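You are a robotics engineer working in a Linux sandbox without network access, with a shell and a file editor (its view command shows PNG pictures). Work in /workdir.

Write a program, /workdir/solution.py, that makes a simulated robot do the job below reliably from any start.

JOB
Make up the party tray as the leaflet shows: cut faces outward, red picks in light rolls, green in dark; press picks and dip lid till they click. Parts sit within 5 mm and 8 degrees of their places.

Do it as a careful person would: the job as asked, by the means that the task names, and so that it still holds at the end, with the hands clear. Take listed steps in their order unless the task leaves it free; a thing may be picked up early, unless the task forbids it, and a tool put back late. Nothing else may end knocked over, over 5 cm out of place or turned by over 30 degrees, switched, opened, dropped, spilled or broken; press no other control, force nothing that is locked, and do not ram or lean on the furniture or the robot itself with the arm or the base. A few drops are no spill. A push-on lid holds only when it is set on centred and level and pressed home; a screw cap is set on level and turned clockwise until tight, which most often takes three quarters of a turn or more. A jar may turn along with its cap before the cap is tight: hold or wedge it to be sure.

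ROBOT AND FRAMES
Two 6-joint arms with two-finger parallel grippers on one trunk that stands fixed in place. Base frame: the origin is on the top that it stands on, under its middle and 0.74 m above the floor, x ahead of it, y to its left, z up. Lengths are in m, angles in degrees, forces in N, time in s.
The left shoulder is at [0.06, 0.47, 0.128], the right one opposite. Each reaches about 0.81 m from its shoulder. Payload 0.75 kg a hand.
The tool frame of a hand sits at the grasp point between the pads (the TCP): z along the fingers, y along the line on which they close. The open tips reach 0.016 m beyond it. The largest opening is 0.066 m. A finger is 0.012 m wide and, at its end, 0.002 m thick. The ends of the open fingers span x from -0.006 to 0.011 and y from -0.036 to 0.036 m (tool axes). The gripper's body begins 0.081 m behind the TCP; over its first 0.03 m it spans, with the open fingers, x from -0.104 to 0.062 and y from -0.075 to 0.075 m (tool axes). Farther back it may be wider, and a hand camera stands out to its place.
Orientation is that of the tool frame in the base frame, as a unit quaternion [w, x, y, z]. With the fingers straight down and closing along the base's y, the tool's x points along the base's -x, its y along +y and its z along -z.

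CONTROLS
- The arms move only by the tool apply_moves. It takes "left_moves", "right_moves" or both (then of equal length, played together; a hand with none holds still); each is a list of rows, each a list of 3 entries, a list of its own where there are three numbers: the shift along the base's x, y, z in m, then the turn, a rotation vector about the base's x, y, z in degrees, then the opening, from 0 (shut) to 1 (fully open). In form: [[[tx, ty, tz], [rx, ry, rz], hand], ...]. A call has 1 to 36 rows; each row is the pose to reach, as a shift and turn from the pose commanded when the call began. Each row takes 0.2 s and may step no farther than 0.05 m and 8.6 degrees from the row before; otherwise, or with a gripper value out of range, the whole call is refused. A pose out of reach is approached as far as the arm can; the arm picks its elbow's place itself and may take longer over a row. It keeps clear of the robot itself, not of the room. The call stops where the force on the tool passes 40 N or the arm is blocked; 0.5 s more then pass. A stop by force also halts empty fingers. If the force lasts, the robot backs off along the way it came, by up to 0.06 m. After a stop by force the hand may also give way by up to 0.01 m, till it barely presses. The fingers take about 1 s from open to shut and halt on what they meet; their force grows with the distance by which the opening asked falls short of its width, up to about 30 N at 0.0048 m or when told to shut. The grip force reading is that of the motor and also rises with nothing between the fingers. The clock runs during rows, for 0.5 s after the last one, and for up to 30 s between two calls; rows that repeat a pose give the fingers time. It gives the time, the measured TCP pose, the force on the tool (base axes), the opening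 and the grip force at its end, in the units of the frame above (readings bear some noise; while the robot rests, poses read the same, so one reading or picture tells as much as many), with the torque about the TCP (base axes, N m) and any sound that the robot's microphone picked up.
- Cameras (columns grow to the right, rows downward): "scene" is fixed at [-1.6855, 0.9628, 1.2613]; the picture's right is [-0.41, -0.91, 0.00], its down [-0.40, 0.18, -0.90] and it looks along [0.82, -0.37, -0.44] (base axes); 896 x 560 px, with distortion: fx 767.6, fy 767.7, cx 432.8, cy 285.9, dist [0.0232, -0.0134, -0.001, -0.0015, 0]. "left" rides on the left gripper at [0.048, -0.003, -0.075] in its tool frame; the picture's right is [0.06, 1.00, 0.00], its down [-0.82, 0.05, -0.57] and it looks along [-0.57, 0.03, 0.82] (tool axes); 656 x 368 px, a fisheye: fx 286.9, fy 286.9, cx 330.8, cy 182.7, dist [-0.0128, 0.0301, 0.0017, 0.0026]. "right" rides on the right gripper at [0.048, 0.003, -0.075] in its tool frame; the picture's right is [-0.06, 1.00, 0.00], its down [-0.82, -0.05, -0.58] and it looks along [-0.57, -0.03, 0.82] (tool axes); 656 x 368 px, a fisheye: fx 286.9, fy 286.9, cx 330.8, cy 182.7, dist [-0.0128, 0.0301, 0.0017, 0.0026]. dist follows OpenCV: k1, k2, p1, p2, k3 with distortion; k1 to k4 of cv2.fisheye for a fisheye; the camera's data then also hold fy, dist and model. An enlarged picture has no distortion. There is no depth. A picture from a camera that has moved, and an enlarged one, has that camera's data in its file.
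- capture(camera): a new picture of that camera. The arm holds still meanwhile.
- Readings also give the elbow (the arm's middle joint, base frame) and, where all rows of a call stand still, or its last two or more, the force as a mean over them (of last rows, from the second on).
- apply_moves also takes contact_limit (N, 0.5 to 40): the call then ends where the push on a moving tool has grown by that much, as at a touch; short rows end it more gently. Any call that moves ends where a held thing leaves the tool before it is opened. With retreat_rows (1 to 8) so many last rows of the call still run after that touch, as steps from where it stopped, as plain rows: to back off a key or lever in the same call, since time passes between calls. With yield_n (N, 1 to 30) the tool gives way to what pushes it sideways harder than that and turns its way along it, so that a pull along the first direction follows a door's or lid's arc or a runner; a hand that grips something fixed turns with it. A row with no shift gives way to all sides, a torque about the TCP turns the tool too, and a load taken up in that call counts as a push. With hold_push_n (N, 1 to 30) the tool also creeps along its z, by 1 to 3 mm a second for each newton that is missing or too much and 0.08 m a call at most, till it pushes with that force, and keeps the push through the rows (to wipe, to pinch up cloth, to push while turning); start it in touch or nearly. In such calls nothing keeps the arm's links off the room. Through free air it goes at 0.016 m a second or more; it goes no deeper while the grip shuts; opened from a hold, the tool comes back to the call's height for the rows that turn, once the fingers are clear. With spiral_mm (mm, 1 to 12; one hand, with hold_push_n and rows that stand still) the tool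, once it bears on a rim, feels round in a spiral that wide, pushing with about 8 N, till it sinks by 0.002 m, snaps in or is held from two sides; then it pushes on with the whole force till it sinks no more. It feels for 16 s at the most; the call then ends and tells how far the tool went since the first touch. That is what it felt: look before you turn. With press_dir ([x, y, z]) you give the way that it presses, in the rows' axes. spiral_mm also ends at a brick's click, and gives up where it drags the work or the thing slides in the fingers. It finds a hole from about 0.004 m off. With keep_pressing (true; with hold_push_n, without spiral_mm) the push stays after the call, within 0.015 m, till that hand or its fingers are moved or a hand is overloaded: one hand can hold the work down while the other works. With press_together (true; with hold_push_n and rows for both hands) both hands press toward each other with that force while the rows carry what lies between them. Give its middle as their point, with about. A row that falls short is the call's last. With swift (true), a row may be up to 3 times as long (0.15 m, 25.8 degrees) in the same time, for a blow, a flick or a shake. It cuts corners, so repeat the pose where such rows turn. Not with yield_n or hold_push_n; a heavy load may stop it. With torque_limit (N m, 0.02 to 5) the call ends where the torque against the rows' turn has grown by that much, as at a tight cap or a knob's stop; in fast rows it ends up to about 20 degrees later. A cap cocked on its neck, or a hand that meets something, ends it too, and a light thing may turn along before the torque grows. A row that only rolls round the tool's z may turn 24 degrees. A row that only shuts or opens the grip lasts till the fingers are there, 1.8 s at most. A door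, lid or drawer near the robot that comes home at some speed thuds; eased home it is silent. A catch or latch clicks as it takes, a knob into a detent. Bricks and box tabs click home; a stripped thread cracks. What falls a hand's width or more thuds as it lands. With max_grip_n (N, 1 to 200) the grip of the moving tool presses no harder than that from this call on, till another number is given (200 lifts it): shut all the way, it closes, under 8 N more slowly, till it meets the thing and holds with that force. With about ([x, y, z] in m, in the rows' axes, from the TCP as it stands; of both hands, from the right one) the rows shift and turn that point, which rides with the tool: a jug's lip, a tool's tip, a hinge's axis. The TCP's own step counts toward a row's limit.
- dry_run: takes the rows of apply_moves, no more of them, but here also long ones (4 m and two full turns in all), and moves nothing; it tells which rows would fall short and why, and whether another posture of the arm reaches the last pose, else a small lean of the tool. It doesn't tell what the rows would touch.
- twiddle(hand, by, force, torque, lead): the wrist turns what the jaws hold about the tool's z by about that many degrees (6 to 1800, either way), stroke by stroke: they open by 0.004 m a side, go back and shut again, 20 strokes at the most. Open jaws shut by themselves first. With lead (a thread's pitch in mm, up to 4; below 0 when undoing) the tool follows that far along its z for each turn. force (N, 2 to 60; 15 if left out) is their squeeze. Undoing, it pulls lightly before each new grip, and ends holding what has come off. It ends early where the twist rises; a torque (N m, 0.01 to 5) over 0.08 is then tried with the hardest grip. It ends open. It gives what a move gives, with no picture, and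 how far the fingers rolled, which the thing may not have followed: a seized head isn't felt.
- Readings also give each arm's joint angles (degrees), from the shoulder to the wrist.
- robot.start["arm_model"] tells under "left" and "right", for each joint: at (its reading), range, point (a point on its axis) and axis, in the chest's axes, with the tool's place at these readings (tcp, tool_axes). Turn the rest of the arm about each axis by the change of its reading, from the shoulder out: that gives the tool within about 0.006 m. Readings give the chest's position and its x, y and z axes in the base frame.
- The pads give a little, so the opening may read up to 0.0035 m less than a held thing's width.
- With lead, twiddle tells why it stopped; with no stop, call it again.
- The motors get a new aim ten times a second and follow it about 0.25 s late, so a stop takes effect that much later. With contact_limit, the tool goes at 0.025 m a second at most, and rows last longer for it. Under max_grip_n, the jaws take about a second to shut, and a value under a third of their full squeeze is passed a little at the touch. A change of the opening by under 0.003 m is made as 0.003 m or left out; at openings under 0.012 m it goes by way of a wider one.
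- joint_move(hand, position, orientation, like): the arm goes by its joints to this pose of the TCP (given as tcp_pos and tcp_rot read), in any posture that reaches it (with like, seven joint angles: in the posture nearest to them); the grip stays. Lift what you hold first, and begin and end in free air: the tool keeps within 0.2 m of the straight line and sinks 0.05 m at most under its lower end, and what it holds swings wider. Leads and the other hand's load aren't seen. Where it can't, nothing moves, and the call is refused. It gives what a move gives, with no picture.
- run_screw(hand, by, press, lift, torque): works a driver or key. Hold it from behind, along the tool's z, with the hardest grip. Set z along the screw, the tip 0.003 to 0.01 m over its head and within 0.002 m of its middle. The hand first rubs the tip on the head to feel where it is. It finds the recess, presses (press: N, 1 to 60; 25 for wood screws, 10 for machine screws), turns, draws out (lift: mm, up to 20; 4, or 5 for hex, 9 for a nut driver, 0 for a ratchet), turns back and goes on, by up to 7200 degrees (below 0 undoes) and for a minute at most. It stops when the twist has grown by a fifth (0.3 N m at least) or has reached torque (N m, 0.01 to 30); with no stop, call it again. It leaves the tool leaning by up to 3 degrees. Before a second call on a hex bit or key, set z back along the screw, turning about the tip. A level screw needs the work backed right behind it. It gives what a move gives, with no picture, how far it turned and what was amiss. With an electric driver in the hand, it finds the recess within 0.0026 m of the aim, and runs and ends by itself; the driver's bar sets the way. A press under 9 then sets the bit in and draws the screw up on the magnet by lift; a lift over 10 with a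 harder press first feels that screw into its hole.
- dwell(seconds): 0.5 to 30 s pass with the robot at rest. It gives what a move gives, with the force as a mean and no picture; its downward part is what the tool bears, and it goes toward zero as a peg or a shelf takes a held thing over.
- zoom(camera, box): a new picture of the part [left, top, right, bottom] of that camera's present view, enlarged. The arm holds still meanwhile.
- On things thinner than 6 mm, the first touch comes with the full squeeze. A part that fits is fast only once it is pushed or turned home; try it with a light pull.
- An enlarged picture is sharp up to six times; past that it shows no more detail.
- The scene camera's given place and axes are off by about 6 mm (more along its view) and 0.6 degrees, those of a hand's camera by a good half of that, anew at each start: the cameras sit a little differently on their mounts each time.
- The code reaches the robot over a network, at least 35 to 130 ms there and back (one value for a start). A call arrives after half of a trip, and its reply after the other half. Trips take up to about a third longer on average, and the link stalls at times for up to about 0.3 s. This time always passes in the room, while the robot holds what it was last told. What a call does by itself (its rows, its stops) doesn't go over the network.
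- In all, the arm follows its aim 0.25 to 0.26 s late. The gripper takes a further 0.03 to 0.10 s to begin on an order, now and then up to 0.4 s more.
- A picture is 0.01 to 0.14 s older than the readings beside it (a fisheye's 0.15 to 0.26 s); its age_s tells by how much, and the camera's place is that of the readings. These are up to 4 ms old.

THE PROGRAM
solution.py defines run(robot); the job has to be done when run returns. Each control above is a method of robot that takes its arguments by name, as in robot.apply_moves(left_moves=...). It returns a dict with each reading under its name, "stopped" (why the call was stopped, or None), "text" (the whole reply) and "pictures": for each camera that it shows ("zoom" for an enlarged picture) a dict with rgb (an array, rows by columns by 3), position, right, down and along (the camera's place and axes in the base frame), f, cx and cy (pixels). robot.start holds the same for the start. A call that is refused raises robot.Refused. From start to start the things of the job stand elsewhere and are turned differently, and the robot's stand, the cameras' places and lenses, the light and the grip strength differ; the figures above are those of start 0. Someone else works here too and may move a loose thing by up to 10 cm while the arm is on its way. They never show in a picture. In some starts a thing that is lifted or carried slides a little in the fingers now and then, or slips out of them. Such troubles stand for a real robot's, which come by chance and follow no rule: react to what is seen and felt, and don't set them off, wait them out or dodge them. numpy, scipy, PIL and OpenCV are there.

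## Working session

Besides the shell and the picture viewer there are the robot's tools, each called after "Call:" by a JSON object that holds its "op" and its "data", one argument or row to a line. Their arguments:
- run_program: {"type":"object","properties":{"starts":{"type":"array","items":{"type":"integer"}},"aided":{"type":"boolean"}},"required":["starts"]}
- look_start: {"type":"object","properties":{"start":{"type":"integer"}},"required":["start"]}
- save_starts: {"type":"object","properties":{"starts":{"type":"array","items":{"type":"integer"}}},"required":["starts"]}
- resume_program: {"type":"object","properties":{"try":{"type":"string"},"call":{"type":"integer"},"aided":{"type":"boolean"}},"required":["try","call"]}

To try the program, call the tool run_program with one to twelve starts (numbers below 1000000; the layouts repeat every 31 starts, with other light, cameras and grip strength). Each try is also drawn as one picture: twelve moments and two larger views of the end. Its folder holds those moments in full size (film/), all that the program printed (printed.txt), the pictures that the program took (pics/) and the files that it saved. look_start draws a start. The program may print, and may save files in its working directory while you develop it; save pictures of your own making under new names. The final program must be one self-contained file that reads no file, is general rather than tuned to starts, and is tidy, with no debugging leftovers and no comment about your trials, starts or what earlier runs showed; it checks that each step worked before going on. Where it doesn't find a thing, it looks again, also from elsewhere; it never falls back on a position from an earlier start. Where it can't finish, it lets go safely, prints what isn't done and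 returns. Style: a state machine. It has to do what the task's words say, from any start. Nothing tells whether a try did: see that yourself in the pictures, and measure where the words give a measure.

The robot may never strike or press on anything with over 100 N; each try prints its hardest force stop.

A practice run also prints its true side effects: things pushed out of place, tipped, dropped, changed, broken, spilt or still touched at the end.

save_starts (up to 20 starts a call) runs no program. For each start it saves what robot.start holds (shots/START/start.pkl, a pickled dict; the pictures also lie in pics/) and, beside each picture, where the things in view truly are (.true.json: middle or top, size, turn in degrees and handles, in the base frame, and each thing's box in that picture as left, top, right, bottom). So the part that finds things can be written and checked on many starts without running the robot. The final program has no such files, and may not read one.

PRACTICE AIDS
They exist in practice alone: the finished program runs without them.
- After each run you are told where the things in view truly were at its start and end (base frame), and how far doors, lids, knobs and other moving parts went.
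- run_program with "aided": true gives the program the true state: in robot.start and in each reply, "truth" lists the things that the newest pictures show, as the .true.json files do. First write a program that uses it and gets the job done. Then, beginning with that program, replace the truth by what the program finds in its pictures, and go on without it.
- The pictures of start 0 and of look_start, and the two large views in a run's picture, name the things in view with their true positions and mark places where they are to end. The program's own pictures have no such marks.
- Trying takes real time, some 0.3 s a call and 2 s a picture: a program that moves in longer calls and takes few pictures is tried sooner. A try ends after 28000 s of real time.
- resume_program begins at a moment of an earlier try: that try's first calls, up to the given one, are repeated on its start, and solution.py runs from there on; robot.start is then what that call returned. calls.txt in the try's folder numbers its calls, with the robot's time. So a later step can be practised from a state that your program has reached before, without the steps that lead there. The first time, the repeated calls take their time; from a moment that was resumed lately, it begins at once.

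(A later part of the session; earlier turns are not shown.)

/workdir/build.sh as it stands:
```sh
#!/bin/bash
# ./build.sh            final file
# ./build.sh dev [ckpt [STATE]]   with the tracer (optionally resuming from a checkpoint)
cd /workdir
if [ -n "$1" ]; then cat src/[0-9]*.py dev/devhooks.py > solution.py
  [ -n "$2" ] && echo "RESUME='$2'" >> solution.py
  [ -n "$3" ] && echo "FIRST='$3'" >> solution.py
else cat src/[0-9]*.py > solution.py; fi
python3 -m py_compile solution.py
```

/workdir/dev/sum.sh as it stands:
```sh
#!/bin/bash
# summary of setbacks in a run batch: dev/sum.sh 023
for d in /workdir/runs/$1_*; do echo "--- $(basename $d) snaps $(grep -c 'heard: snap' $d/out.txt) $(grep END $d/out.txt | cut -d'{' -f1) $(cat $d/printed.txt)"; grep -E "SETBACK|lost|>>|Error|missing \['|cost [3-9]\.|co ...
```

```bash
cd /workdir && cat src/50_arm.py src/60_table.py
```

```text
# --------------------------------------------------------------------- arm

class Arm:
    """One arm: poses are true poses, corrected by what the calibration has found."""

    OPEN, TIP, EYE = 0.066, np.array([0.0038, 0.0, 0.0165]), np.array([0.048, 0.0, -0.075])
    NEAR, WIDE = [150, 0, 510, 200], [110, 0, 550, 120]
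    TOUCH, STRETCH = 8, -4 * DEG

    def __init__(self, robot, side):
        self.robot, self.side = robot, side
        self.sign = 1 if side == "left" else -1
        self.links = Linkage(robot.start, side)
        self.offset = np.zeros(6)
        self.slack = np.zeros(6)
        self.opening = 1.0
        self.clicked = self.dropped = False
        self.balance = np.ones(3, np.float32)
        self.read(robot.start)
        self.aim = self.q
        self.mount = inv(self.pose) @ camera_pose(robot.start["pictures"][side])

    @staticmethod
    def shape(width):
        """Points on the fingers, rail, motor mount, camera and wrist, in the tool frame."""
        z = np.r_[16.5, 13, np.arange(8, -82, -8)]
        back, front, thick = (np.interp(z, [-81, -28, -15, 16.5], sizes) for sizes in (
            [-25, -16.5, -12.5, -2], [25, 19, 16, 9.5], [42, 18, 12.5, 2.5]))
        finger = np.vstack([np.c_[back + (front - back) * x, thick * y, z] for x, y in lattice([0, 0.33, 0.67, 1], [0, 1])])
        body = (block(np.linspace(-35, 35, 7), np.linspace(-75, 75, 13), [-81]), block((-35, 0, 35), (-75, -40, 40, 75), [-125]),
                block(np.linspace(-104, -45, 6), np.linspace(-30, 30, 6), [-81]), block([-104], (-30, 0, 30), [-125]),
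                block((30, 42, 54, 66), np.linspace(-25, 25, 6), [-66]), block([66], np.linspace(-25, 25, 6), (-83, -100)),
                circle(0.04, -0.16, 8)[0], circle(0.04, -0.2, 8)[0])
        return np.vstack([finger_points(finger, width, -1), finger_points(finger, width, 1), *body])

    def read(self, reply):
        """Merge the joint and pose readings into fine joint angles, and listen for a click."""
        q = self.links.angles(reply[self.side + "_joint angles"])
        w, x, y, z = reply[self.side + "_tcp_rot"]
        pose = frame(Rotation.from_quat([x, y, z, w]).as_matrix(), reply[self.side + "_tcp_pos"])
        weight = np.repeat([1e4, 1400], 3)
        rows = np.vstack([self.links.jacobian(q) * weight[:, None], 1800 * np.eye(6)])
        error = np.r_[between(self.links.forward(q), pose) * weight, np.zeros(6)]
        self.q = q + np.linalg.lstsq(rows, error, rcond=None)[0]
        self.width = reply[self.side + "_gripper_width"]
        self.force = np.array(reply[self.side + "_force"])
        self.clicked |= bool(re.search(r"heard:.*(snap|click)", reply.get("text", "")))

    def pose_at(self, q):
        return self.links.forward(q + self.offset)

    @property
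    def pose(self):
        return self.pose_at(self.q)

    def solve(self, pose):
        """Joint readings that put the tool at a pose, or at each of many."""
        return self.links.inverse(pose) - self.offset

    def spare(self, pose):
        """How far the joints stay from their limits at a pose; below 0 it is out of reach."""
        q = self.solve(pose)
        return np.minimum(q - Linkage.LOW, Linkage.HIGH - q).min(-1)

    def station(self, x, y, z, yaw, lean):
        """A pose that is given for the left arm and mirrored for the right."""
        return frame(downward(self.sign * yaw * DEG, lean * DEG), [x, self.sign * y, z])

    def moves(self, aims):
        """The rows that play a list of motor aims; their turns may go on past half a turn."""
        origin = self.links.forward(self.aim)
        steps = [between(origin, self.links.forward(aim)) for aim in aims]
        for before, step in zip(steps, steps[1:]):
            if norm(step[3:] - before[3:]) > np.pi:
                step[3:] -= 2 * np.pi * unit(step[3:])
        return {self.side + "_moves": [[step[:3].tolist(), (step[3:] / DEG).tolist(), self.opening] for step in steps]}

    def allows(self, pose):
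        """Whether the robot, which keeps clear of its own body, would let the tool come down to a pose."""
        aims = [*np.linspace(self.q, self.solve(backed(pose, 0.05)), 24), self.solve(shifted(pose, -UP * 0.004))]
        with suppress(self.robot.Refused):
            return not re.search(rf"\b{len(aims)} \(.*would meet", self.robot.dry_run(**self.moves(aims))["text"])
        return True

    def send(self, aims, **options):
        """Play a list of motor aims, one a row."""
        try:
            reply = self.robot.apply_moves(**self.moves(aims), **options)
        except self.robot.Refused as refusal:
            raise Trouble(f"the {self.side} arm refused a move: {refusal}") from refusal
        self.read(reply)
        self.aim = aims[-1]
        self.dropped |= "left the tool" in reply["text"]
        if reply["stopped"] or "out of reach" in reply["text"]:
            self.aim = self.q + self.links.sag_and_stick(self.q)[0]
            raise Stopped(f"the {self.side} arm stopped: {reply['stopped'] or 'out of reach'}")

    def follow(self, path):
        """Run through joint positions, one a row, leading each motor by its sag and friction.

        The aim of a joint that stays goes to the middle of its dead band, where it does not slip.
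        A share of what the joints end up off is taken for a lasting error of the aim.
        """
        aims, last = [], self.q
        for q in path:
            sag, stick = self.links.sag_and_stick(q)
            self.slack = np.where(np.abs(q - last) > 0.002 * DEG, np.clip(self.slack + 40 * (q - last), -stick, stick), self.slack / 2)
            aims.append(q + sag + self.slack)
            last = q
        self.send(aims + aims[-1:])
        self.aim = self.aim + 0.3 * (self.q - last)

    def rows_between(self, a, b, speed):
        """How many rows it takes to swing from one joint position to another at that speed."""
        poses = self.links.forward(np.linspace(a, b, 9))
        steps = np.array([between(before, after) for before, after in zip(poses, poses[1:])])
        return 8 * max(norm(steps[:, :3]).max() / (0.2 * speed), norm(steps[:, 3:]).max() / (6 * DEG))

    def swing(self, goal, speed=0.16):
        """Go to joint positions along a straight line in joint space, easing in and out."""
        for left in range(int(np.ceil(self.rows_between(self.q, goal, speed) / 24 - 0.002)), 0, -1):
            start, end = self.q, self.q + (goal - self.q) / left
            count = int(np.ceil(self.rows_between(start, end, speed))) + 4
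            pace = np.minimum(1, np.minimum(np.arange(1, count + 1), np.arange(count, 0, -1)) / 3)
            self.follow([start + (end - start) * t for t in np.cumsum(pace) / pace.sum()])

    def line(self, goal, speed=0.05):
        """Move the tool in a straight line."""
        start = self.pose
        step = between(start, goal)
        count = int(np.clip(np.ceil(max(norm(step[:3]) / (0.2 * speed), norm(step[3:]) / (4 * DEG))), 2, 33))
        poses = np.array([nudged(start, step * t) for t in np.r_[np.arange(1, count) / count, 1 - 0.3 / count, 1]])
        if self.spare(poses).min() < min(self.STRETCH, self.spare(start)) - 2 * DEG:
            raise Trouble(f"the {self.side} arm cannot reach along its line")
        self.follow(self.solve(poses))

    def retreat(self, distance):
        """Draw back along the fingers by that much, or by as much of it as is in reach."""
        poses = backed(self.pose, np.linspace(distance, 0, 9)[:, None])
        self.line(poses[np.argmax(self.spare(poses) > self.STRETCH)])

    def trim(self, goal, point, within, height, tries=5):
        """Bring a point of the tool onto its goal, moving the sticky big joints only if need be."""
        for attempt in range(tries + 1):
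            pose = self.pose
            error = np.r_[apply(goal, point) - apply(pose, point), between(pose, goal)[3:]]
            there = norm(error[:2]) < within and abs(error[2]) < height and norm(error[3:]) < 1.2 * DEG
            if there or attempt == tries or self.force[2] > self.TOUCH:
                return error
            weight = 1 / np.array([within / 2, within / 2, height, 0.7 * DEG, 0.7 * DEG, 0.7 * DEG])
            jacobian = self.links.jacobian(self.q, point) * weight[:, None]
            free = np.ones(6, bool)
            for _ in range(2):
                step = np.zeros(6)
                rows = np.vstack([jacobian[:, free], np.diag(np.array([0.6, 1.0, 1.0, 0.3, 0.3, 0.3])[free]) / DEG])
                step[free] = np.linalg.lstsq(rows, np.r_[error * weight, np.zeros(free.sum())], rcond=None)[0]
                free = np.abs(step) > np.array([0.06, 0.08, 0.12, 0.04, 0.04, 0.2]) * DEG
            self.follow([self.q + step * t for t in (0.3, 0.6, 0.85, 1)])

    def land(self, goal):
        """Come down lightly onto a pose at which something is met; gives the height that is left."""
        self.line(shifted(goal, -UP * MM), 0.025)
        gap = self.pose[2, 3] - goal[2, 3]
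        if gap > MM and self.force[2] < self.TOUCH and not self.clicked:
            self.line(shifted(self.pose, -UP * min(gap + MM, 3 * MM)), 0.025)
        return self.pose[2, 3] - goal[2, 3]

    def press(self, point):
        """Push that point of the tool down, harder step by step until it clicks, and ease off again."""
        rest = self.aim
        per_newton = -self.links.jacobian(self.q, point)[2] / Linkage.STIFFNESS
        height = self.pose[2, 3]
        with suppress(Stopped):
            for force in range(5, 40, 4):
                if self.clicked or norm(self.force) > 36 or height - self.pose[2, 3] > 0.024:
                    break
                self.send(np.linspace(self.aim, rest + per_newton * force, 4)[[1, 2, 3, 3, 3]])
            self.send(np.linspace(self.aim, rest, 5)[1:])

    def open(self, width):
        if abs(width / self.OPEN - self.opening) > 0.01:
            self.opening = min(width / self.OPEN, 1.0)
            self.send([self.aim] * 3)

    def close(self, force):
        """Shut the fingers; they halt on what they meet and hold it with that force."""
        self.opening, self.dropped = 0.0, False
        self.send([self.aim] * 4, max_grip_n=force)

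    def wait(self):
        """Stand still for as long as fingers that have lost their load take to shut."""
        self.send([self.aim] * 10)

    def photograph(self, box=NEAR):
        """An enlarged picture of part of the hand camera's view, once the picture has caught up."""
        time.sleep(0.25)
        data = self.robot.zoom(camera=self.side, box=box)["pictures"]["zoom"]
        return Picture(self, data["rgb"], data["f"], (data["cx"], data["cy"]))


# --------------------------------------------------------------- the table

class Place:
    """Where a part belongs: on the platter, or on the part that fills another place."""

    def __init__(self, name, under, local):
        self.name, self.under, self.local = name, under, local
        self.clear()

    def clear(self):
        self.part, self.checked, self.clicked, self.presses = None, False, False, 0

    @property
    def base(self):
        return self.under.part if isinstance(self.under, Place) else self.under

    @property
    def pose(self):
        return self.base.pose @ self.local

    @property
    def done(self):
        return self.part is not None and (self.clicked or not self.part.PROUD)

    def is_filled_by(self, part):
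        """Whether the part sits here, or would with a press; one that passed a close check has more leeway."""
        if part.name != self.name or self.base is None or part.held:
            return False
        seen, leeway = inv(self.pose) @ part.pose, 1.5 if self.checked else 1
        off = apply(seen, part.HUB) - part.HUB
        turn = heading(np.abs(seen[:3, 0])) if len(part.SPINS) == 2 else 0
        return (norm(off[:2]) < 4.5 * MM * leeway and off[2] < 3 * MM * leeway + part.PROUD
                and max(tilt_of(seen), turn) < (13 if self.clicked else 6.5) * DEG)


class Table:
    """What is known of the things on the table; a thing that has not been found has no pose."""

    ROBOT = (turned((55, 0), (55, 900)), *(piece + [0.05, y, 0] for y in (-0.47, 0.47) for piece in (
        turned((115, 0), (115, 25)), turned((80, 0), (80, 200)))))

    def __init__(self):
        self.platter = Platter("platter")
        self.rack, self.board, self.leaflet = RackBoard("board with the picks"), Board("board"), Leaflet("leaflet")
        self.parts = [Cup("dip cup"), Lid("dip lid")] + [kind(name) for kind, name in (
            (Roll, "light roll"), (Roll, "dark roll"), (Pick, "red pick"), (Pick, "green pick")) for _ in range(3)]
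        self.places = self.leaflet_steps()
        self.mirages = []

    def leaflet_steps(self):
        """All places in the order of the leaflet; the far pocket takes a dark roll."""
        ring = Place("dip cup", self.platter, frame(position=UP * Platter.FLOOR))
        pocket = frame(rz(np.pi / 2), [Platter.POCKET, 0, Platter.FLOOR])
        light, dark = ([Place(name, self.platter, frame(rz(turn + first)) @ pocket) for turn in turns(3)]
                       for name, first in (("light roll", np.pi), ("dark roll", 0)))
        picks = [Place(name, roll, frame(position=UP * (Roll.HEIGHT - Pick.SINK)))
                 for name, rolls in (("red pick", light), ("green pick", dark)) for roll in rolls]
        return [ring, Place("dip lid", ring, frame(position=UP * (Cup.HEIGHT - Lid.SINK))), *light, *dark, *picks]

    @property
    def found(self):
        return [part for part in self.parts if part.local is not None]

    @property
    def load(self):
        """The part that is in a hand, if any."""
        return next((part for part in self.parts if part.held), None)

    def forget(self, part):
        for other in self.parts:
            if part in (other, other.base):
                other.base = other.local = None

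    def assign(self):
        """Note which part fills which place."""
        for place in self.places:
            place.part = next((part for part in self.found if place.is_filled_by(part)), None)
            if place.part:
                place.part.attach(place.base)

    def relief(self, without=None):
        """The heights of all things, but for one part and what is stuck in it."""
        things = [thing for thing in (self.platter, self.rack, self.board, self.leaflet) if thing.local is not None]
        things += [part for part in self.found if without is None or without not in (part, part.base)]
        return Relief([*self.ROBOT, *(solid for thing in things for solid in thing.solids())])

    def mask(self, picture, thing=None):
        """What the picture may show of a thing: all but the fingers and the parts in front of it."""
        hidden = np.zeros_like(picture.clear)
        for part in self.found:
            pose = picture.tool @ part.local if part.base is picture.arm else part.pose
            behind = isinstance(thing, Part) and part.base is not thing and (
                norm(apply(pose, part.HUB) - picture.eye) > norm(thing.centre - picture.eye))
            if part is not thing and not behind and picture.depth(apply(pose, part.HUB)) > 0.04:
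                for piece in part.PIECES:
                    hidden |= picture.outline(apply(pose, piece))
        return picture.clear & (cv2.dilate(hidden, np.ones((7, 7))) == 0)

    def masks(self, pictures, thing=None):
        return {picture: self.mask(picture, thing) for picture in pictures}

    # From afar

    @staticmethod
    def best_views(pictures, spot, count=4):
        """The pictures that show most of what lies round a spot."""
        ring = spot + circle(0.025, 0, 8)[0]
        worth = {picture: picture.read(picture.clear, ring).mean() ** 2 / norm(spot - picture.eye) for picture in pictures}
        return [picture for picture in sorted(worth, key=worth.get)[::-1][:count] if worth[picture] > 0.8]

    def find_fixtures(self, pictures):
        masks, step = self.masks(pictures), 0.008
        places = lattice(np.arange(0.26, 0.45, step), np.arange(0.18, 0.46, step), np.arange(-15, 16, 3) * DEG)
        sides = sorted((places, places * [1, -1, 1]), key=lambda side: self.rack.wood(masks, side))
        self.board.locate(masks, sides[0])
        self.rack.locate(masks, sides[1])
        self.leaflet.locate(masks, lattice(np.arange(0.5, 0.64, step), np.arange(-0.16, 0.16, step), np.arange(-9, 10, 3) * DEG))

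    def find_platter(self, pictures):
        masks = self.masks(self.best_views(pictures, self.platter.centre, 5))
        fit = self.platter.find(masks, self.platter.level, [0.02, 0.02, 0.002, 0.002, 0.002, 0.2])
        if fit.share < 0.4:
            raise Trouble("the platter is not seen")
        self.platter.pose = fit.pose

    def merit(self, part, fit):
        """The share of a fit, raised if it is upright, lowered if it has few edges or a close look belied it."""
        belied = sum(kind is type(part) and norm(apply(pose, part.HUB) - apply(fit.pose, part.HUB)) < 0.01 and
                     pose[2, :3] @ fit.pose[2, :3] > 0.8 for kind, pose in self.mirages)
        return fit.share * ramp(fit.count, -400, 200) + 0.12 * (tilt_of(fit.pose) < 30 * DEG) - 0.2 * belied

    def polish(self, part, pictures, guesses):
        """The best fit of a part from guesses near it; it gets the part's name if it is good."""
        part.pose = guesses[0]
        masks = self.masks(self.best_views(pictures, part.centre), part)
        fits = [part.fit(guess, masks, (6, 4, 3, 2.5, 2), part.spread(guess, 0.005, 0.004, 0.1, 0.15), 0.8) for guess in guesses]
        fit = max(fits, key=lambda fit: self.merit(part, fit))
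        fit.name = part.identify(fit.pose, masks) if fit.share > 0.55 and fit.count > 70 else None
        return fit

    def explain(self, part, spot, pictures, relief, again=True):
        """The pose in which a missing part best explains what is seen at a spot."""
        guesses = list(part.guesses(spot, relief))
        part.pose = guesses[0]
        masks = self.masks(self.best_views(pictures, spot, 3), part)
        fits = [part.fit(guess, masks, (20, 14, 9, 6, 4), part.spread(guess, 0.012, 0.007, 0.3, 0.4), 1.0) for guess in guesses]
        fits.sort(key=lambda fit: -fit.share)
        upright = [fit for fit in fits[3:] if tilt_of(fit.pose) < 30 * DEG]
        fits = [self.polish(part, pictures, [fit.pose for fit in fits[:3] + upright[:2]])]
        if fits[0].share > 0.45:
            fits = [self.polish(part, pictures, part.variants(fits[0].pose, relief))]
            if again and self.merit(part, fits[0]) < 0.9:
                fits.append(self.explain(part, apply(fits[0].pose, part.HUB), pictures, relief, False))
        part.pose = None
        return max(fits, key=lambda fit: self.merit(part, fit))

    def is_possible(self, part, pose):
        """Whether a part at that pose rests on something and is not inside another part."""
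        corners, points = apply(pose, part.corners), apply(pose, np.vstack([part.body, part.HUB]))
        gap = np.min(corners[:, 2] - self.relief(part).under(corners, 0.016))
        return gap < 0.009 and not any(other.contains(points) for other in self.found if other is not part)

    def identify(self, missing, spots, pictures):
        """Give poses to those of the missing parts that are seen at the spots."""
        sample, relief = missing[0], self.relief()
        fits = [self.explain(sample, spot, pictures, relief) for spot in spots]
        for fit in sorted(fits, key=lambda fit: -self.merit(sample, fit)):
            part = next((part for part in missing if part.name == fit.name and part.local is None), None)
            if part and self.is_possible(part, fit.pose):
                part.pose = fit.pose
        return [part for part in missing if part.local is None]

    def search(self, kind, pictures):
        """Look for the missing parts of that kind: picks in the rack, then anywhere while some turn up."""
        missing = [part for part in self.parts if isinstance(part, kind) and part.local is None]
        if missing and kind is Pick:
            holes = apply(self.rack.pose, RackBoard.HOLES + Pick.HUB)
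            free = [hole for hole in holes if all(norm(hole - part.centre) > 0.015 for part in self.found)]
            missing = self.identify(missing, free, pictures)
        while missing:
            spots = missing[0].spots(Overhead(self.masks(pictures), self.relief()))
            spots += [apply(place.pose, kind.HUB) for place in self.places
                      if kind.PROUD and place.base and any(place.name == part.name for part in missing)]
            before, missing = missing, self.identify(missing, spots, pictures)
            if missing == before:
                return

    def is_covered(self, part):
        """Whether another part lies on top of this one and hides it."""
        overs = [other.centre - part.centre for other in self.found if not isinstance(other, Pick)]
        return any(norm(over[:2]) < 0.03 and over[2] > 0.01 for over in overs)

    def confirm(self, parts, pictures):
        """Fit those parts anew, upper ones first, and forget each that is in view but not where it was."""
        parts = [part for part in self.found if part in parts and not part.held]
        for part in sorted(parts, key=lambda part: (isinstance(part, Pick), -part.centre[2])):
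            if part.local is not None and not self.is_covered(part):
                fit = self.polish(part, pictures, part.variants(part.pose, self.relief(part)))
                if fit.name == part.name:
                    part.pose = fit.pose
                elif fit.share < 0.7 or fit.count > 70:
                    self.forget(part)

    def rack_picks(self):
        """A pick that stands in the rack is placed better by its hole than by its own edges."""
        for part, hole in product(self.found, apply(self.rack.pose, RackBoard.HOLES)):
            if isinstance(part, Pick) and part.stuck_in(part.pose) and norm((part.centre - hole)[:2]) < 0.012:
                part.pose = frame(position=hole)

    # From close by

    def sight(self, part, pictures, shift, height, tilt, turn):
        """Fit a part that is in plain view, allowing for those errors; a loose one that is not seen is forgotten."""
        masks, range_ = self.masks(pictures, part), norm(part.centre - pictures[-1].eye)
        reaches = [reach for reach in (24, 16, 10, 6, 4, 2.5, 2) if reach < max(800 * shift / range_, 5)]

        def fitted(guesses):
            return [part.fit(guess, masks, reaches, part.spread(guess, shift, height, tilt, turn), 0.9) for guess in guesses]

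        fits = fitted(part.variants(part.pose, self.relief(part)) if tilt > 0.05 else [part.pose])
        if part.held:
            fits += fitted(shifted(part.pose, -UP * np.arange(0.003, 4 * height, 0.004)[:, None]))
        if max(fit.share for fit in fits) < 0.75:
            fits += fitted(shifted(part.pose, lattice((-shift, shift), (-shift, shift), (-2 * height, 0, 2 * height))))
        fit = max(fits, key=lambda fit: fit.share + 0.07 * (fit is fits[0]))
        if fit.share < 0.5:
            if not part.held:
                self.mirages.append((type(part), part.pose))
                self.forget(part)
            raise Trouble(f"the {part.name} is not seen where it should be")
        part.pose = fit.pose

    def sight_platter(self, picture):
        """Fit the platter from several guesses, as one wall is easily taken for its neighbour."""
        masks, spread = self.masks([picture]), [0.002] * 3 + [0.004, 0.004, 0.02]
        fit = self.platter.fit(self.platter.level, masks, (5, 3, 2), spread, 0.7)
        for size in (1.5 * MM, 3 * MM):
            guesses = shifted(self.platter.level, lattice(*[(-size, 0, size)] * 3)[::2]) if fit.share < 0.93 else ()
            fit = max([fit] + [self.platter.fit(guess, masks, (3, 2, 1.5), spread, 0.7) for guess in guesses], key=lambda fit: fit.share)
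        if fit.share < 0.5:
            raise Trouble("the platter is not seen where it was")
        self.platter.pose = fit.pose
```

```bash
cd /workdir && cat src/70_planner.py; ls runs
```

```text
# ---------------------------------------------------------------- planning

# One carry: the tool's pose in the part's frame, and the place or else the pose that the part goes to.
Move = namedtuple("Move", "cost arm part grip hold place rest")


class Planner:
    """Chooses grips, goals and routes that keep the joints in range and the hand clear of things."""

    BACK, FLIGHT = 0.05, 0.085
    TIGHT = np.array([np.inf, 6, 3, 1.5, 0.7, 0.2, 0, 0])
    CRAMPED = np.array([1000, 100, 40, 20, 8, 3, 1, 0])

    def __init__(self, table, arms):
        self.table, self.arms = table, arms
        self.barred = []

    @contextmanager
    def trying(self, tool):
        """A tool pose that leads to trouble is not chosen again."""
        try:
            yield
        except Trouble:
            self.barred.append(tool)
            raise

    def rate(self, arm, relief, tools, opening, rise, stretch=0.0):
        """What it costs to work at each tool pose, coming along the fingers or from that far above."""
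        cost = np.full(tools.shape[:-2], np.inf)
        able = tools[..., 2, 2] < -0.55
        for tool in self.barred:
            alike = (tools[..., :3, :3] * tool[:3, :3]).sum((-1, -2)) > 1 + 2 * np.cos(7 * DEG)
            able &= ~alike | (norm(tools[..., :3, 3] - tool[:3, 3]) > 0.01)
        tools = tools[able]
        poses = np.stack([tools, backed(tools, self.BACK / 2), backed(tools, self.BACK), shifted(tools, UP * rise)], 1)
        spare, shape = arm.spare(poses).min(1), arm.shape(opening)
        room = np.zeros(len(tools), int)
        room[spare > stretch] = relief.room(apply(poses[spare > stretch, :3], shape), ramp(-shape[:, 2], -0.013, 0.03)).min(1)
        lean = np.pi - tilt_of(tools)
        cost[able] = self.TIGHT[room] + 3 * ramp(-spare, -12 * DEG, 0) ** 2 + (lean / (40 * DEG)) ** 2
        return cost

    def ways(self, arm, relief, part, pose, letting_go):
        """The cost of holding a part at a pose for each grip, spin and lean, and the holds themselves."""
        spins = frame(rz(part.SPINS + (heading(pose[2]) if len(part.SPINS) > 2 else 0)))
        holds = np.array([spins[:, None] @ part.holds(grip._replace(cant=0) if letting_go else grip) for grip in part.GRIPS])
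        costs = [self.rate(arm, relief, pose @ hold, part.release(grip) if letting_go else grip.opening * MM, part.RISE)
                 + (grip.cost + part.awkward(hold[0])) / 2 for grip, hold in zip(part.GRIPS, holds)]
        return np.array(costs), holds

    def carries(self, part, pose, goals, relief):
        """The cheapest carry by each arm from a pose to each goal, which is a place or a pose."""
        moves = []
        for arm in self.arms:
            take, holds = self.ways(arm, relief, part, pose, False)
            for goal in goals if np.isfinite(take).any() else ():
                place, rest = (goal, None) if isinstance(goal, Place) else (None, goal)
                total = take + self.ways(arm, relief, part, goal.pose if place else rest, True)[0].min(1, keepdims=True)
                best = np.unravel_index(total.argmin(), total.shape)
                if np.isfinite(total[best]):
                    moves.append(Move(total[best], arm, part, part.GRIPS[best[0]], holds[best], place, rest))
        return sorted(moves, key=lambda move: move.cost)

    def rests(self, part, relief, rests):
        """Poses on level, free spots where a part can be put down to be gripped anew."""
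        spots = lattice(np.arange(0.13, 0.42, 0.02), np.arange(-0.44, 0.45, 0.02), [0])
        spots[:, 2] = relief.under(spots)
        around = relief.under(spots[:, None] + circle(0.03, 0, 16)[0], 0.024) - spots[:, None, 2]
        near = relief.under(spots[:, None] + circle(0.04, 0, 16)[0]) - spots[:, None, 2]
        spots = list(spots[(spots[:, 2] < 0.011) & (around.max(1) < MM) & (near.min(1) > -MM)])
        chosen = []
        for spot in sorted(spots, key=lambda spot: norm(spot - [0.15, 0, 0])):
            if len(chosen) < 5 and all(norm(spot - other) > 0.08 for other in chosen):
                chosen.append(spot)
        return [part.resting(rz(turn) @ rest, spot) for spot in chosen for rest, count in rests
                for turn in turns(count) * part.period(rest)]

    def regrips(self, part, places, relief):
        """First halves of the ways to bring a part to one of the places with a stop in between."""
        pose = part.lifted(relief)
        if tilt_of(pose) > 120 * DEG:
            return self.carries(part, pose, self.rests(part, relief, part.RESTS[1:2]), relief)[:1]
        firsts, rests = {}, part.RESTS[:1] if part.STANDS else () if part.stuck_in(pose) else part.RESTS[1:]
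        for move in self.carries(part, pose, self.rests(part, relief, rests), relief):
            firsts.setdefault(move.rest.tobytes(), move)
        return [first._replace(cost=first.cost + second.cost + 2.5) for first in list(firsts.values())[:60]
                for second in self.carries(part, first.rest, places, relief)[:1]]

    def best_move(self, places):
        """The cheapest way to go on with those places, which all take the same kind of part."""
        seated = [place.part for place in self.table.places if place not in places]
        reliefs = {part: self.table.relief(part) for part in self.table.found if part.name == places[0].name and part not in seated}
        moves = [move for part, relief in reliefs.items() for move in self.carries(part, part.lifted(relief), places, relief)]
        if min((move.cost for move in moves), default=np.inf) > 3.2:
            moves += [move for part, relief in reliefs.items() for move in self.regrips(part, places, relief)]
        if not moves:
            raise Trouble(f"no {places[0].name} is found that can be gripped and put in its place")
        return min(moves, key=lambda move: move.cost)

    def goal(self, move, poses):
        """Of those poses and their spins, the one that suits the part as it sits in the hand, or None.

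        The part is tilted a little if the hand cannot get there otherwise.
        """
        part, relief = move.part, self.table.relief(move.part)
        for leans in (np.eye(3)[None], tilts(2 * DEG, 8), tilts(4 * DEG, 8)):
            goals = (np.array(poses)[:, None, None] @ frame(leans)[:, None] @ frame(rz(part.SPINS))).reshape(-1, 4, 4)
            cost = self.rate(move.arm, relief, goals @ inv(part.local), part.release(move.grip), part.RISE, Arm.STRETCH / 2)
            if np.isfinite(cost).any():
                return goals[cost.argmin()]
        return None

    def press(self, part):
        """The arm and the pose with which shut fingertips best press on top of a part."""
        tools = part.pose @ frame(rz(turns(24)))[:, None] @ part.holds(Grip(0, part.HEIGHT / MM, Arm.TIP[2] / MM, 0, 0, 0))
        relief = self.table.relief(part)
        costs = np.array([self.rate(arm, relief, tools, 0, 0.01) for arm in self.arms]) + 10 * (1 + tools[..., 2, 2])
        if not np.isfinite(costs).any():
            raise Trouble(f"the {part.name} is out of reach of a press")
        best = np.unravel_index(costs.argmin(), costs.shape)
        return self.arms[best[0]], tools[best[1:]]

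    def side_view(self, arm, part):
        """The hand's pose swung round a part, so that its camera sees the part from another side."""
        centre, swings = frame(position=part.centre), np.arange(-90, 91, 15) * DEG
        tools = centre @ frame(rz(swings)) @ inv(centre) @ shifted(arm.pose, UP * 0.01)
        return tools[np.argmin(self.rate(arm, self.table.relief(), tools, arm.width, 0) - 3 * np.abs(swings))]

    @staticmethod
    def raised(arm, pose, heights):
        """For each height that can be reached, the pose lifted by it and drawn in no more than need be."""
        inward = unit((arm.links.shoulder - pose[:3, 3]) * [1, 1, 0])
        for height in heights:
            poses = shifted(pose, UP * height + np.arange(0, 0.13, 0.015)[:, None] * inward)
            yield from poses[arm.spare(poses) > Arm.STRETCH / 2][:1]

    def route(self, arm, goal):
        """Joint positions that lead to a pose, well above everything while the hand travels."""
        load = next((part for part in self.table.parts if part.base is arm), None)
        relief = self.table.relief(load)
        points = np.vstack([arm.shape(arm.width)] + ([apply(load.local, load.corners)] if load else []))

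        def strain(a, b):
            path = apply(arm.pose_at(np.linspace(a, b, 2 + int(arm.rows_between(a, b, 0.06)))), points)
            low = ramp(-path[1:, :, 2].min(1), -self.FLIGHT, 0.02 - self.FLIGHT)
            steps = np.diff(path, axis=0)
            travel = np.maximum(norm(steps[..., :2]) - 0.25 * np.abs(steps[..., 2]), 0).max(1)
            return np.sum(0.5 + self.CRAMPED[relief.room(path[1:])] + 2000 * low * travel)

        start, end = arm.q, arm.solve(goal)
        outs, ins = ([q] + [arm.solve(pose) for pose in self.raised(arm, arm.pose_at(q), (0.03, 0.06, 0.1, 0.15))] for q in (start, end))
        leaving = [0] + [2 + strain(start, q) for q in outs[1:]]
        arriving = [0] + [2 + strain(q, end) for q in ins[1:]]
        cost, out, in_ = min((leaving[a] + strain(outs[a], ins[b]) + arriving[b], a, b) for a, b in product(range(len(outs)), range(len(ins))))
        if cost > 4 * self.CRAMPED[0]:
            raise Trouble(f"the {arm.side} arm finds no free way")
        return outs[out:out + 1] * (out > 0) + ins[in_:in_ + 1] * (in_ > 0) + [end]


003_start2
004_start2
005_start3
006_start3
007_start1
007_start3
008_start5
009_start36
009_start5
010_start3
011_start3
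012_start3
013_start0
013_start1
013_start12
013_start16
013_start23
013_start26
013_start6
013_start8
014_start3
015_start3
016_start3
017_start3
018_start3
019_start3
020_start3
021_start3
021_start4
021_start5
022_start1
022_start3
022_start4
022_start8
023_start31
023_start33
023_start37
023_start38
023_start43
023_start47
023_start50
023_start53
023_start54
023_start58
024_start33
024_start37
024_start38
024_start43
024_start50
025_start38
026_start38
027_start38
028_start38
029_start50
030_start40
030_start41
030_start42
030_start44
030_start45
031_start46
031_start48
031_start49
031_start51
031_start52
032_start55
032_start56
032_start57
032_start59
```

```bash
cd /workdir && ./build.sh dev && tail -3 solution.py && grep -n "^FAULTS" solution.py && cp -r src dev/src_033 && free -m
```

```text
    P('XXXXX DROP',s.part.name,s.part.pose[:3,3].round(3))
    arm.open(min(arm.width+.012,.066));arm.opening=0.0
    raise Stopped('dropped on purpose')
2148:FAULTS=[]   # (name fragment, nth carry of such a part, share of the way)
               total        used        free      shared  buff/cache   available
Mem:            3984         299        3757          13         102        3684
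Swap:              0           0           0
```

Call:
{"op": "run_program", "data": {
  "starts": [60,61,69,71,72]
}}

```text
start 60: the program ran to its end; ended at 870 s after 439 calls; force stops 0; side effects: none; picture: runs/033_start60/film.png
truly, at the start (base frame, m): party platter middle [0.37, 0.009, 0.008], turned -92.0 degrees; ham hoagie portion middle [0.175, 0.347, 0.028], turned 76.0 degrees; turkey hoagie portion middle [0.266, 0.39, 0.038], turned -22.0 degrees; ham hoagie portion middle [0.508, 0.266, 0.038], turned 69.0 degrees; turkey hoagie portion middle [0.393, 0.502, 0.033], turned -169.0 degrees; ham hoagie portion middle [0.308, 0.28, 0.038], turned -120.0 degrees; turkey hoagie portion middle [0.563, 0.438, 0.033], turned -40.0 degrees; honey mustard dip middle [0.325, -0.224, 0.03], turned -118.0 degrees; bead pick middle [0.481, -0.232, 0.046], turned -95.0 degrees; bead pick middle [0.477, -0.273, 0.046], turned -95.0 degrees; bead pick middle [0.47, -0.357, 0.046], turned -95.0 degrees; bead pick middle [0.473, -0.315, 0.046], turned -95.0 degrees; bead pick middle [0.466, -0.399, 0.046], turned -95.0 degrees; bead pick middle [0.462, -0.441, 0.046], turned -95.0 degrees; dip lid middle [0.4, -0.391, 0.015], turned 47.0 degrees; cutting board middle [0.375, 0.336, 0.005], turned -90.0 degrees
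truly, at the end (base frame, m): party platter middle [0.37, 0.009, 0.008], turned -92.0 degrees; ham hoagie portion middle [0.419, 0.082, 0.032], turned 148.0 degrees; turkey hoagie portion middle [0.33, 0.088, 0.032], turned 28.0 degrees; ham hoagie portion middle [0.411, -0.07, 0.032], turned 28.0 degrees; turkey hoagie portion middle [0.458, 0.004, 0.032], turned -92.0 degrees; ham hoagie portion middle [0.283, 0.01, 0.032], turned 88.0 degrees; turkey hoagie portion middle [0.322, -0.065, 0.032], turned -33.0 degrees; honey mustard dip middle [0.369, 0.01, 0.024], turned -52.0 degrees; bead pick middle [0.419, 0.082, 0.066], turned -118.0 degrees; bead pick middle [0.33, 0.088, 0.066], turned -28.0 degrees; bead pick middle [0.411, -0.07, 0.066], turned 51.0 degrees; bead pick middle [0.458, 0.004, 0.066], turned -88.0 degrees; bead pick middle [0.283, 0.01, 0.066], turned -10.0 degrees; bead pick middle [0.322, -0.065, 0.066], turned 92.0 degrees; dip lid middle [0.369, 0.01, 0.042], turned -95.0 degrees; cutting board middle [0.375, 0.336, 0.005], turned -90.0 degrees

start 61: the program ran to its end; ended at 928 s after 461 calls; force stops 0; side effects: none; picture: runs/033_start61/film.png
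truly, at the start (base frame, m): party platter middle [0.381, 0.009, 0.008], turned -89.0 degrees; ham hoagie portion middle [0.546, 0.291, 0.032], turned -7.0 degrees; turkey hoagie portion middle [0.278, 0.449, 0.038], turned 129.0 degrees; ham hoagie portion middle [0.174, 0.237, 0.032], turned -171.0 degrees; turkey hoagie portion middle [0.249, 0.32, 0.038], turned -168.0 degrees; ham hoagie portion middle [0.174, 0.149, 0.028], turned 176.0 degrees; turkey hoagie portion middle [0.475, 0.374, 0.038], turned -99.0 degrees; honey mustard dip middle [0.239, -0.377, 0.03], turned -77.0 degrees; bead pick middle [0.477, -0.24, 0.046], turned -94.0 degrees; bead pick middle [0.475, -0.282, 0.046], turned -94.0 degrees; bead pick middle [0.47, -0.366, 0.046], turned -94.0 degrees; bead pick middle [0.472, -0.324, 0.046], turned -94.0 degrees; bead pick middle [0.467, -0.408, 0.046], turned -94.0 degrees; bead pick middle [0.464, -0.45, 0.046], turned -94.0 degrees; dip lid middle [0.349, -0.378, 0.015], turned -151.0 degrees; cutting board middle [0.355, 0.325, 0.005], turned -86.0 degrees
truly, at the end (base frame, m): party platter middle [0.381, 0.009, 0.008], turned -89.0 degrees; ham hoagie portion middle [0.424, 0.085, 0.032], turned -29.0 degrees; turkey hoagie portion middle [0.468, 0.01, 0.032], turned 90.0 degrees; ham hoagie portion middle [0.427, -0.066, 0.032], turned -149.0 degrees; turkey hoagie portion middle [0.337, 0.085, 0.032], turned -150.0 degrees; ham hoagie portion middle [0.293, 0.005, 0.032], turned 91.0 degrees; turkey hoagie portion middle [0.338, -0.067, 0.032], turned -30.0 degrees; honey mustard dip middle [0.382, 0.01, 0.024], turned -27.0 degrees; bead pick middle [0.427, -0.066, 0.066], turned 118.0 degrees; bead pick middle [0.337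, 0.085, 0.066], turned -83.0 degrees; bead pick middle [0.424, 0.085, 0.066], turned -83.0 degrees; bead pick middle [0.468, 0.01, 0.066], turned -34.0 degrees; bead pick middle [0.293, 0.005, 0.066], turned -31.0 degrees; bead pick middle [0.338, -0.067, 0.066], turned 176.0 degrees; dip lid middle [0.382, 0.01, 0.042], turned -1.0 degrees; cutting board middle [0.356, -0.337, 0.016], turned -94.0 degrees

start 69: the program ran to its end; ended at 928 s after 464 calls; force stops 0; side effects: none; picture: runs/033_start69/film.png
truly, at the start (base frame, m): party platter middle [0.378, -0.006, 0.008], turned -87.0 degrees; ham hoagie portion middle [0.335, 0.368, 0.038], turned 80.0 degrees; turkey hoagie portion middle [0.256, 0.463, 0.035], turned 44.0 degrees; ham hoagie portion middle [0.569, 0.353, 0.028], turned 72.0 degrees; turkey hoagie portion middle [0.541, 0.261, 0.036], turned -61.0 degrees; ham hoagie portion middle [0.168, 0.352, 0.028], turned -139.0 degrees; turkey hoagie portion middle [0.499, 0.469, 0.034], turned -52.0 degrees; honey mustard dip middle [0.312, -0.221, 0.03], turned 178.0 degrees; bead pick middle [0.485, -0.221, 0.046], turned -90.0 degrees; bead pick middle [0.485, -0.263, 0.046], turned -90.0 degrees; bead pick middle [0.485, -0.389, 0.046], turned -90.0 degrees; bead pick middle [0.485, -0.431, 0.046], turned -90.0 degrees; dip lid middle [0.631, -0.333, 0.005], turned -95.0 degrees; cutting board middle [0.37, 0.305, 0.005], turned -90.0 degrees; cutting board middle [0.37, -0.325, 0.016], turned -90.0 degrees; leaflet middle [0.652, -0.009, 0.133], turned -90.0 degrees
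truly, at the end (base frame, m): party platter middle [0.378, -0.006, 0.008], turned -87.0 degrees; ham hoagie portion middle [0.42, 0.072, 0.032], turned -27.0 degrees; turkey hoagie portion middle [0.341, -0.085, 0.032], turned -27.0 degrees; ham hoagie portion middle [0.291, -0.014, 0.032], turned -87.0 degrees; turkey hoagie portion middle [0.467, -0.002, 0.032], turned -86.0 degrees; ham hoagie portion middle [0.429, -0.078, 0.032], turned -147.0 degrees; turkey hoagie portion middle [0.33, 0.066, 0.032], turned -146.0 degrees; honey mustard dip middle [0.379, -0.005, 0.024], turned -21.0 degrees; bead pick middle [0.42, 0.072, 0.066], turned -137.0 degrees; bead pick middle [0.467, -0.002, 0.066], turned -81.0 degrees; bead pick middle [0.429, -0.078, 0.066], turned 60.0 degrees; bead pick middle [0.33, 0.066, 0.066], turned -76.0 degrees; bead pick middle [0.291, -0.014, 0.066], turned -97.0 degrees; bead pick middle [0.341, -0.085, 0.066], turned 113.0 degrees; dip lid middle [0.379, -0.005, 0.042], turned -81.0 degrees; cutting board middle [0.37, -0.325, 0.016], turned -90.0 degrees

start 71: the program ran to its end; ended at 904 s after 442 calls; force stops 0; side effects: none; picture: runs/033_start71/film.png
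truly, at the start (base frame, m): party platter middle [0.38, -0.035, 0.008], turned -93.0 degrees; ham hoagie portion middle [0.448, 0.235, 0.038], turned -160.0 degrees; turkey hoagie portion middle [0.247, 0.23, 0.038], turned 111.0 degrees; ham hoagie portion middle [0.45, 0.339, 0.038], turned 157.0 degrees; turkey hoagie portion middle [0.472, 0.466, 0.034], turned 130.0 degrees; ham hoagie portion middle [0.238, 0.437, 0.038], turned -115.0 degrees; turkey hoagie portion middle [0.544, 0.359, 0.035], turned -99.0 degrees; honey mustard dip middle [0.519, -0.461, 0.02], turned 97.0 degrees; bead pick middle [0.452, -0.256, 0.046], turned -90.0 degrees; bead pick middle [0.452, -0.298, 0.046], turned -90.0 degrees; bead pick middle [0.452, -0.382, 0.046], turned -90.0 degrees; bead pick middle [0.452, -0.34, 0.046], turned -90.0 degrees; bead pick middle [0.453, -0.424, 0.046], turned -90.0 degrees; bead pick middle [0.453, -0.466, 0.046], turned -90.0 degrees; dip lid middle [0.274, -0.476, 0.015], turned 79.0 degrees; cutting board middle [0.37, 0.305, 0.005], turned -90.0 degrees
truly, at the end (base frame, m): party platter middle [0.381, -0.035, 0.008], turned -93.0 degrees; ham hoagie portion middle [0.422, -0.114, 0.032], turned 28.0 degrees; turkey hoagie portion middle [0.341, 0.043, 0.032], turned -153.0 degrees; ham hoagie portion middle [0.428, 0.037, 0.032], turned 147.0 degrees; turkey hoagie portion middle [0.335, -0.11, 0.032], turned -33.0 degrees; ham hoagie portion middle [0.292, -0.03, 0.032], turned 87.0 degrees; turkey hoagie portion middle [0.469, -0.038, 0.032], turned -93.0 degrees; honey mustard dip middle [0.381, -0.035, 0.024], turned -155.0 degrees; bead pick middle [0.428, 0.037, 0.066], turned -102.0 degrees; bead pick middle [0.341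, 0.043, 0.066], turned -84.0 degrees; bead pick middle [0.292, -0.03, 0.066], turned 58.0 degrees; bead pick middle [0.469, -0.038, 0.066], turned -82.0 degrees; bead pick middle [0.422, -0.114, 0.066], turned 49.0 degrees; bead pick middle [0.335, -0.11, 0.066], turned 0.0 degrees; dip lid middle [0.381, -0.035, 0.042], turned 62.0 degrees; cutting board middle [0.337, -0.361, 0.016], turned -90.0 degrees

start 72: the program ran to its end; ended at 837 s after 428 calls; force stops 0; side effects: none; picture: runs/033_start72/film.png
truly, at the start (base frame, m): party platter middle [0.364, -0.007, 0.008], turned -89.0 degrees; ham hoagie portion middle [0.221, 0.413, 0.038], turned 145.0 degrees; turkey hoagie portion middle [0.37, 0.466, 0.038], turned -134.0 degrees; ham hoagie portion middle [0.539, 0.346, 0.035], turned -135.0 degrees; turkey hoagie portion middle [0.289, 0.226, 0.038], turned -168.0 degrees; ham hoagie portion middle [0.417, 0.304, 0.038], turned 158.0 degrees; turkey hoagie portion middle [0.177, 0.277, 0.034], turned -129.0 degrees; honey mustard dip middle [0.252, -0.204, 0.03], turned -31.0 degrees; bead pick middle [0.485, -0.221, 0.046], turned -90.0 degrees; bead pick middle [0.485, -0.263, 0.046], turned -90.0 degrees; bead pick middle [0.485, -0.347, 0.046], turned -90.0 degrees; bead pick middle [0.485, -0.305, 0.046], turned -90.0 degrees; bead pick middle [0.485, -0.389, 0.046], turned -90.0 degrees; bead pick middle [0.485, -0.431, 0.046], turned -90.0 degrees; dip lid middle [0.627, -0.386, 0.005], turned 18.0 degrees; cutting board middle [0.366, 0.343, 0.005], turned -92.0 degrees
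truly, at the end (base frame, m): party platter middle [0.365, -0.007, 0.008], turned -89.0 degrees; ham hoagie portion middle [0.407, 0.07, 0.032], turned 151.0 degrees; turkey hoagie portion middle [0.454, -0.004, 0.032], turned -89.0 degrees; ham hoagie portion middle [0.411, -0.084, 0.032], turned -149.0 degrees; turkey hoagie portion middle [0.321, 0.068, 0.032], turned -149.0 degrees; ham hoagie portion middle [0.277, -0.011, 0.032], turned 91.0 degrees; turkey hoagie portion middle [0.322, -0.084, 0.032], turned -29.0 degrees; honey mustard dip middle [0.364, -0.008, 0.024], turned -89.0 degrees; bead pick middle [0.277, -0.011, 0.066], turned -62.0 degrees; bead pick middle [0.321, 0.068, 0.066], turned -18.0 degrees; bead pick middle [0.411, -0.084, 0.066], turned 38.0 degrees; bead pick middle [0.322, -0.084, 0.066], turned 150.0 degrees; bead pick middle [0.407, 0.07, 0.066], turned -119.0 degrees; bead pick middle [0.454, -0.004, 0.066], turned -48.0 degrees; dip lid middle [0.364, -0.008, 0.042], turned 99.0 degrees; cutting board middle [0.366, 0.343, 0.005], turned -92.0 degrees
```

```bash
cd /workdir; bash dev/sum.sh 033; cat runs/033_*/printed.txt | head
```

```text
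--- 033_start60 snaps 7 END 439 870.5 1234 596 MB  
--- 033_start61 snaps 7 END 461 927.5 1303 540 MB  
--- 033_start69 snaps 7 END 464 927.6 1321 599 MB  
      >> dry left hand would fall short: row 25 (row 25: the arm would meet the robot's body; short by 0.043 m and 0.0 degr
      >> dry left hand would fall short: row 25 (row 25: the arm would meet the robot's body; short by 0.045 m and 0.0 degr
      >> dry left hand would fall short: row 25 (row 25: the arm would meet the robot's body; short by 0.032 m and 0.0 degr
      >> dry left hand would fall short: row 25 (row 25: the arm would meet the robot's body; short by 0.052 m and 0.0 degr
      >> dry left hand would fall short: row 25 (row 25: the arm would meet the robot's body; short by 0.05 m and 0.0 degre
      >> dry left hand would fall short: row 25 (row 25: the arm would meet the robot's body; short by 0.038 m and 0.0 degr
===== #152 light roll left at [0.173, 0.352, 0.027] tilt 1 grip 0 lean -20 cost 3.0 place [0.15, 0.0, 0.0]
      >> dry left hand would fall short: row 25 (row 25: the arm would meet the robot's body; short by 0.031 m and 0.0 degr
===== #153 light roll left at [0.173, 0.352, 0.027] tilt 1 grip 0 lean 20 cost 3.2 place [0.15, 0.0, 0.0]
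      >> dry left hand would fall short: row 25 (row 25: the arm would meet the robot's body; short by 0.053 m and 0.0 degr
===== #154 light roll left at [0.173, 0.352, 0.027] tilt 1 grip 0 lean -20 cost 3.2 place [0.15, 0.0, 0.0]
      >> dry left hand would fall short: row 25 (row 25: the arm would meet the robot's body; short by 0.052 m and 1.0 degr
===== #155 light roll left at [0.173, 0.352, 0.027] tilt 1 grip 0 lean -30 cost 3.6 place [0.15, 0.0, 0.0]
      >> dry left hand would fall short: row 25 (row 25: the arm would meet the robot's body; short by 0.023 m and 0.0 degr
===== #156 light roll left at [0.173, 0.352, 0.027] tilt 1 grip 0 lean 30 cost 3.8 place [0.15, 0.0, 0.0]
      >> dry left hand would fall short: row 25 (row 25: the arm would meet the robot's body; short by 0.053 m and 0.0 degr
===== #157 light roll left at [0.173, 0.352, 0.027] tilt 1 grip 0 lean -30 cost 3.8 place [0.15, 0.0, 0.0]
      >> dry left hand would fall short: row 25 (row 25: the arm would meet the robot's body; short by 0.053 m and 1.0 degr
===== #158 light roll left at [0.173, 0.352, 0.027] tilt 1 grip 0 lean 25 cost 4.0 place [0.15, 0.0, 0.0]
      >> dry left hand would fall short: row 25 (row 25: the arm would meet the robot's body; short by 0.024 m and 0.0 degr
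===== #159 light roll left at [0.173, 0.352, 0.027] tilt 1 grip 2 lean 0 cost 4.0 place [0.15, 0.0, 0.0]
--- 033_start71 snaps 7 END 442 904.5 1283 567 MB  
--- 033_start72 snaps 7 END 428 836.5 1206 581 MB  
```

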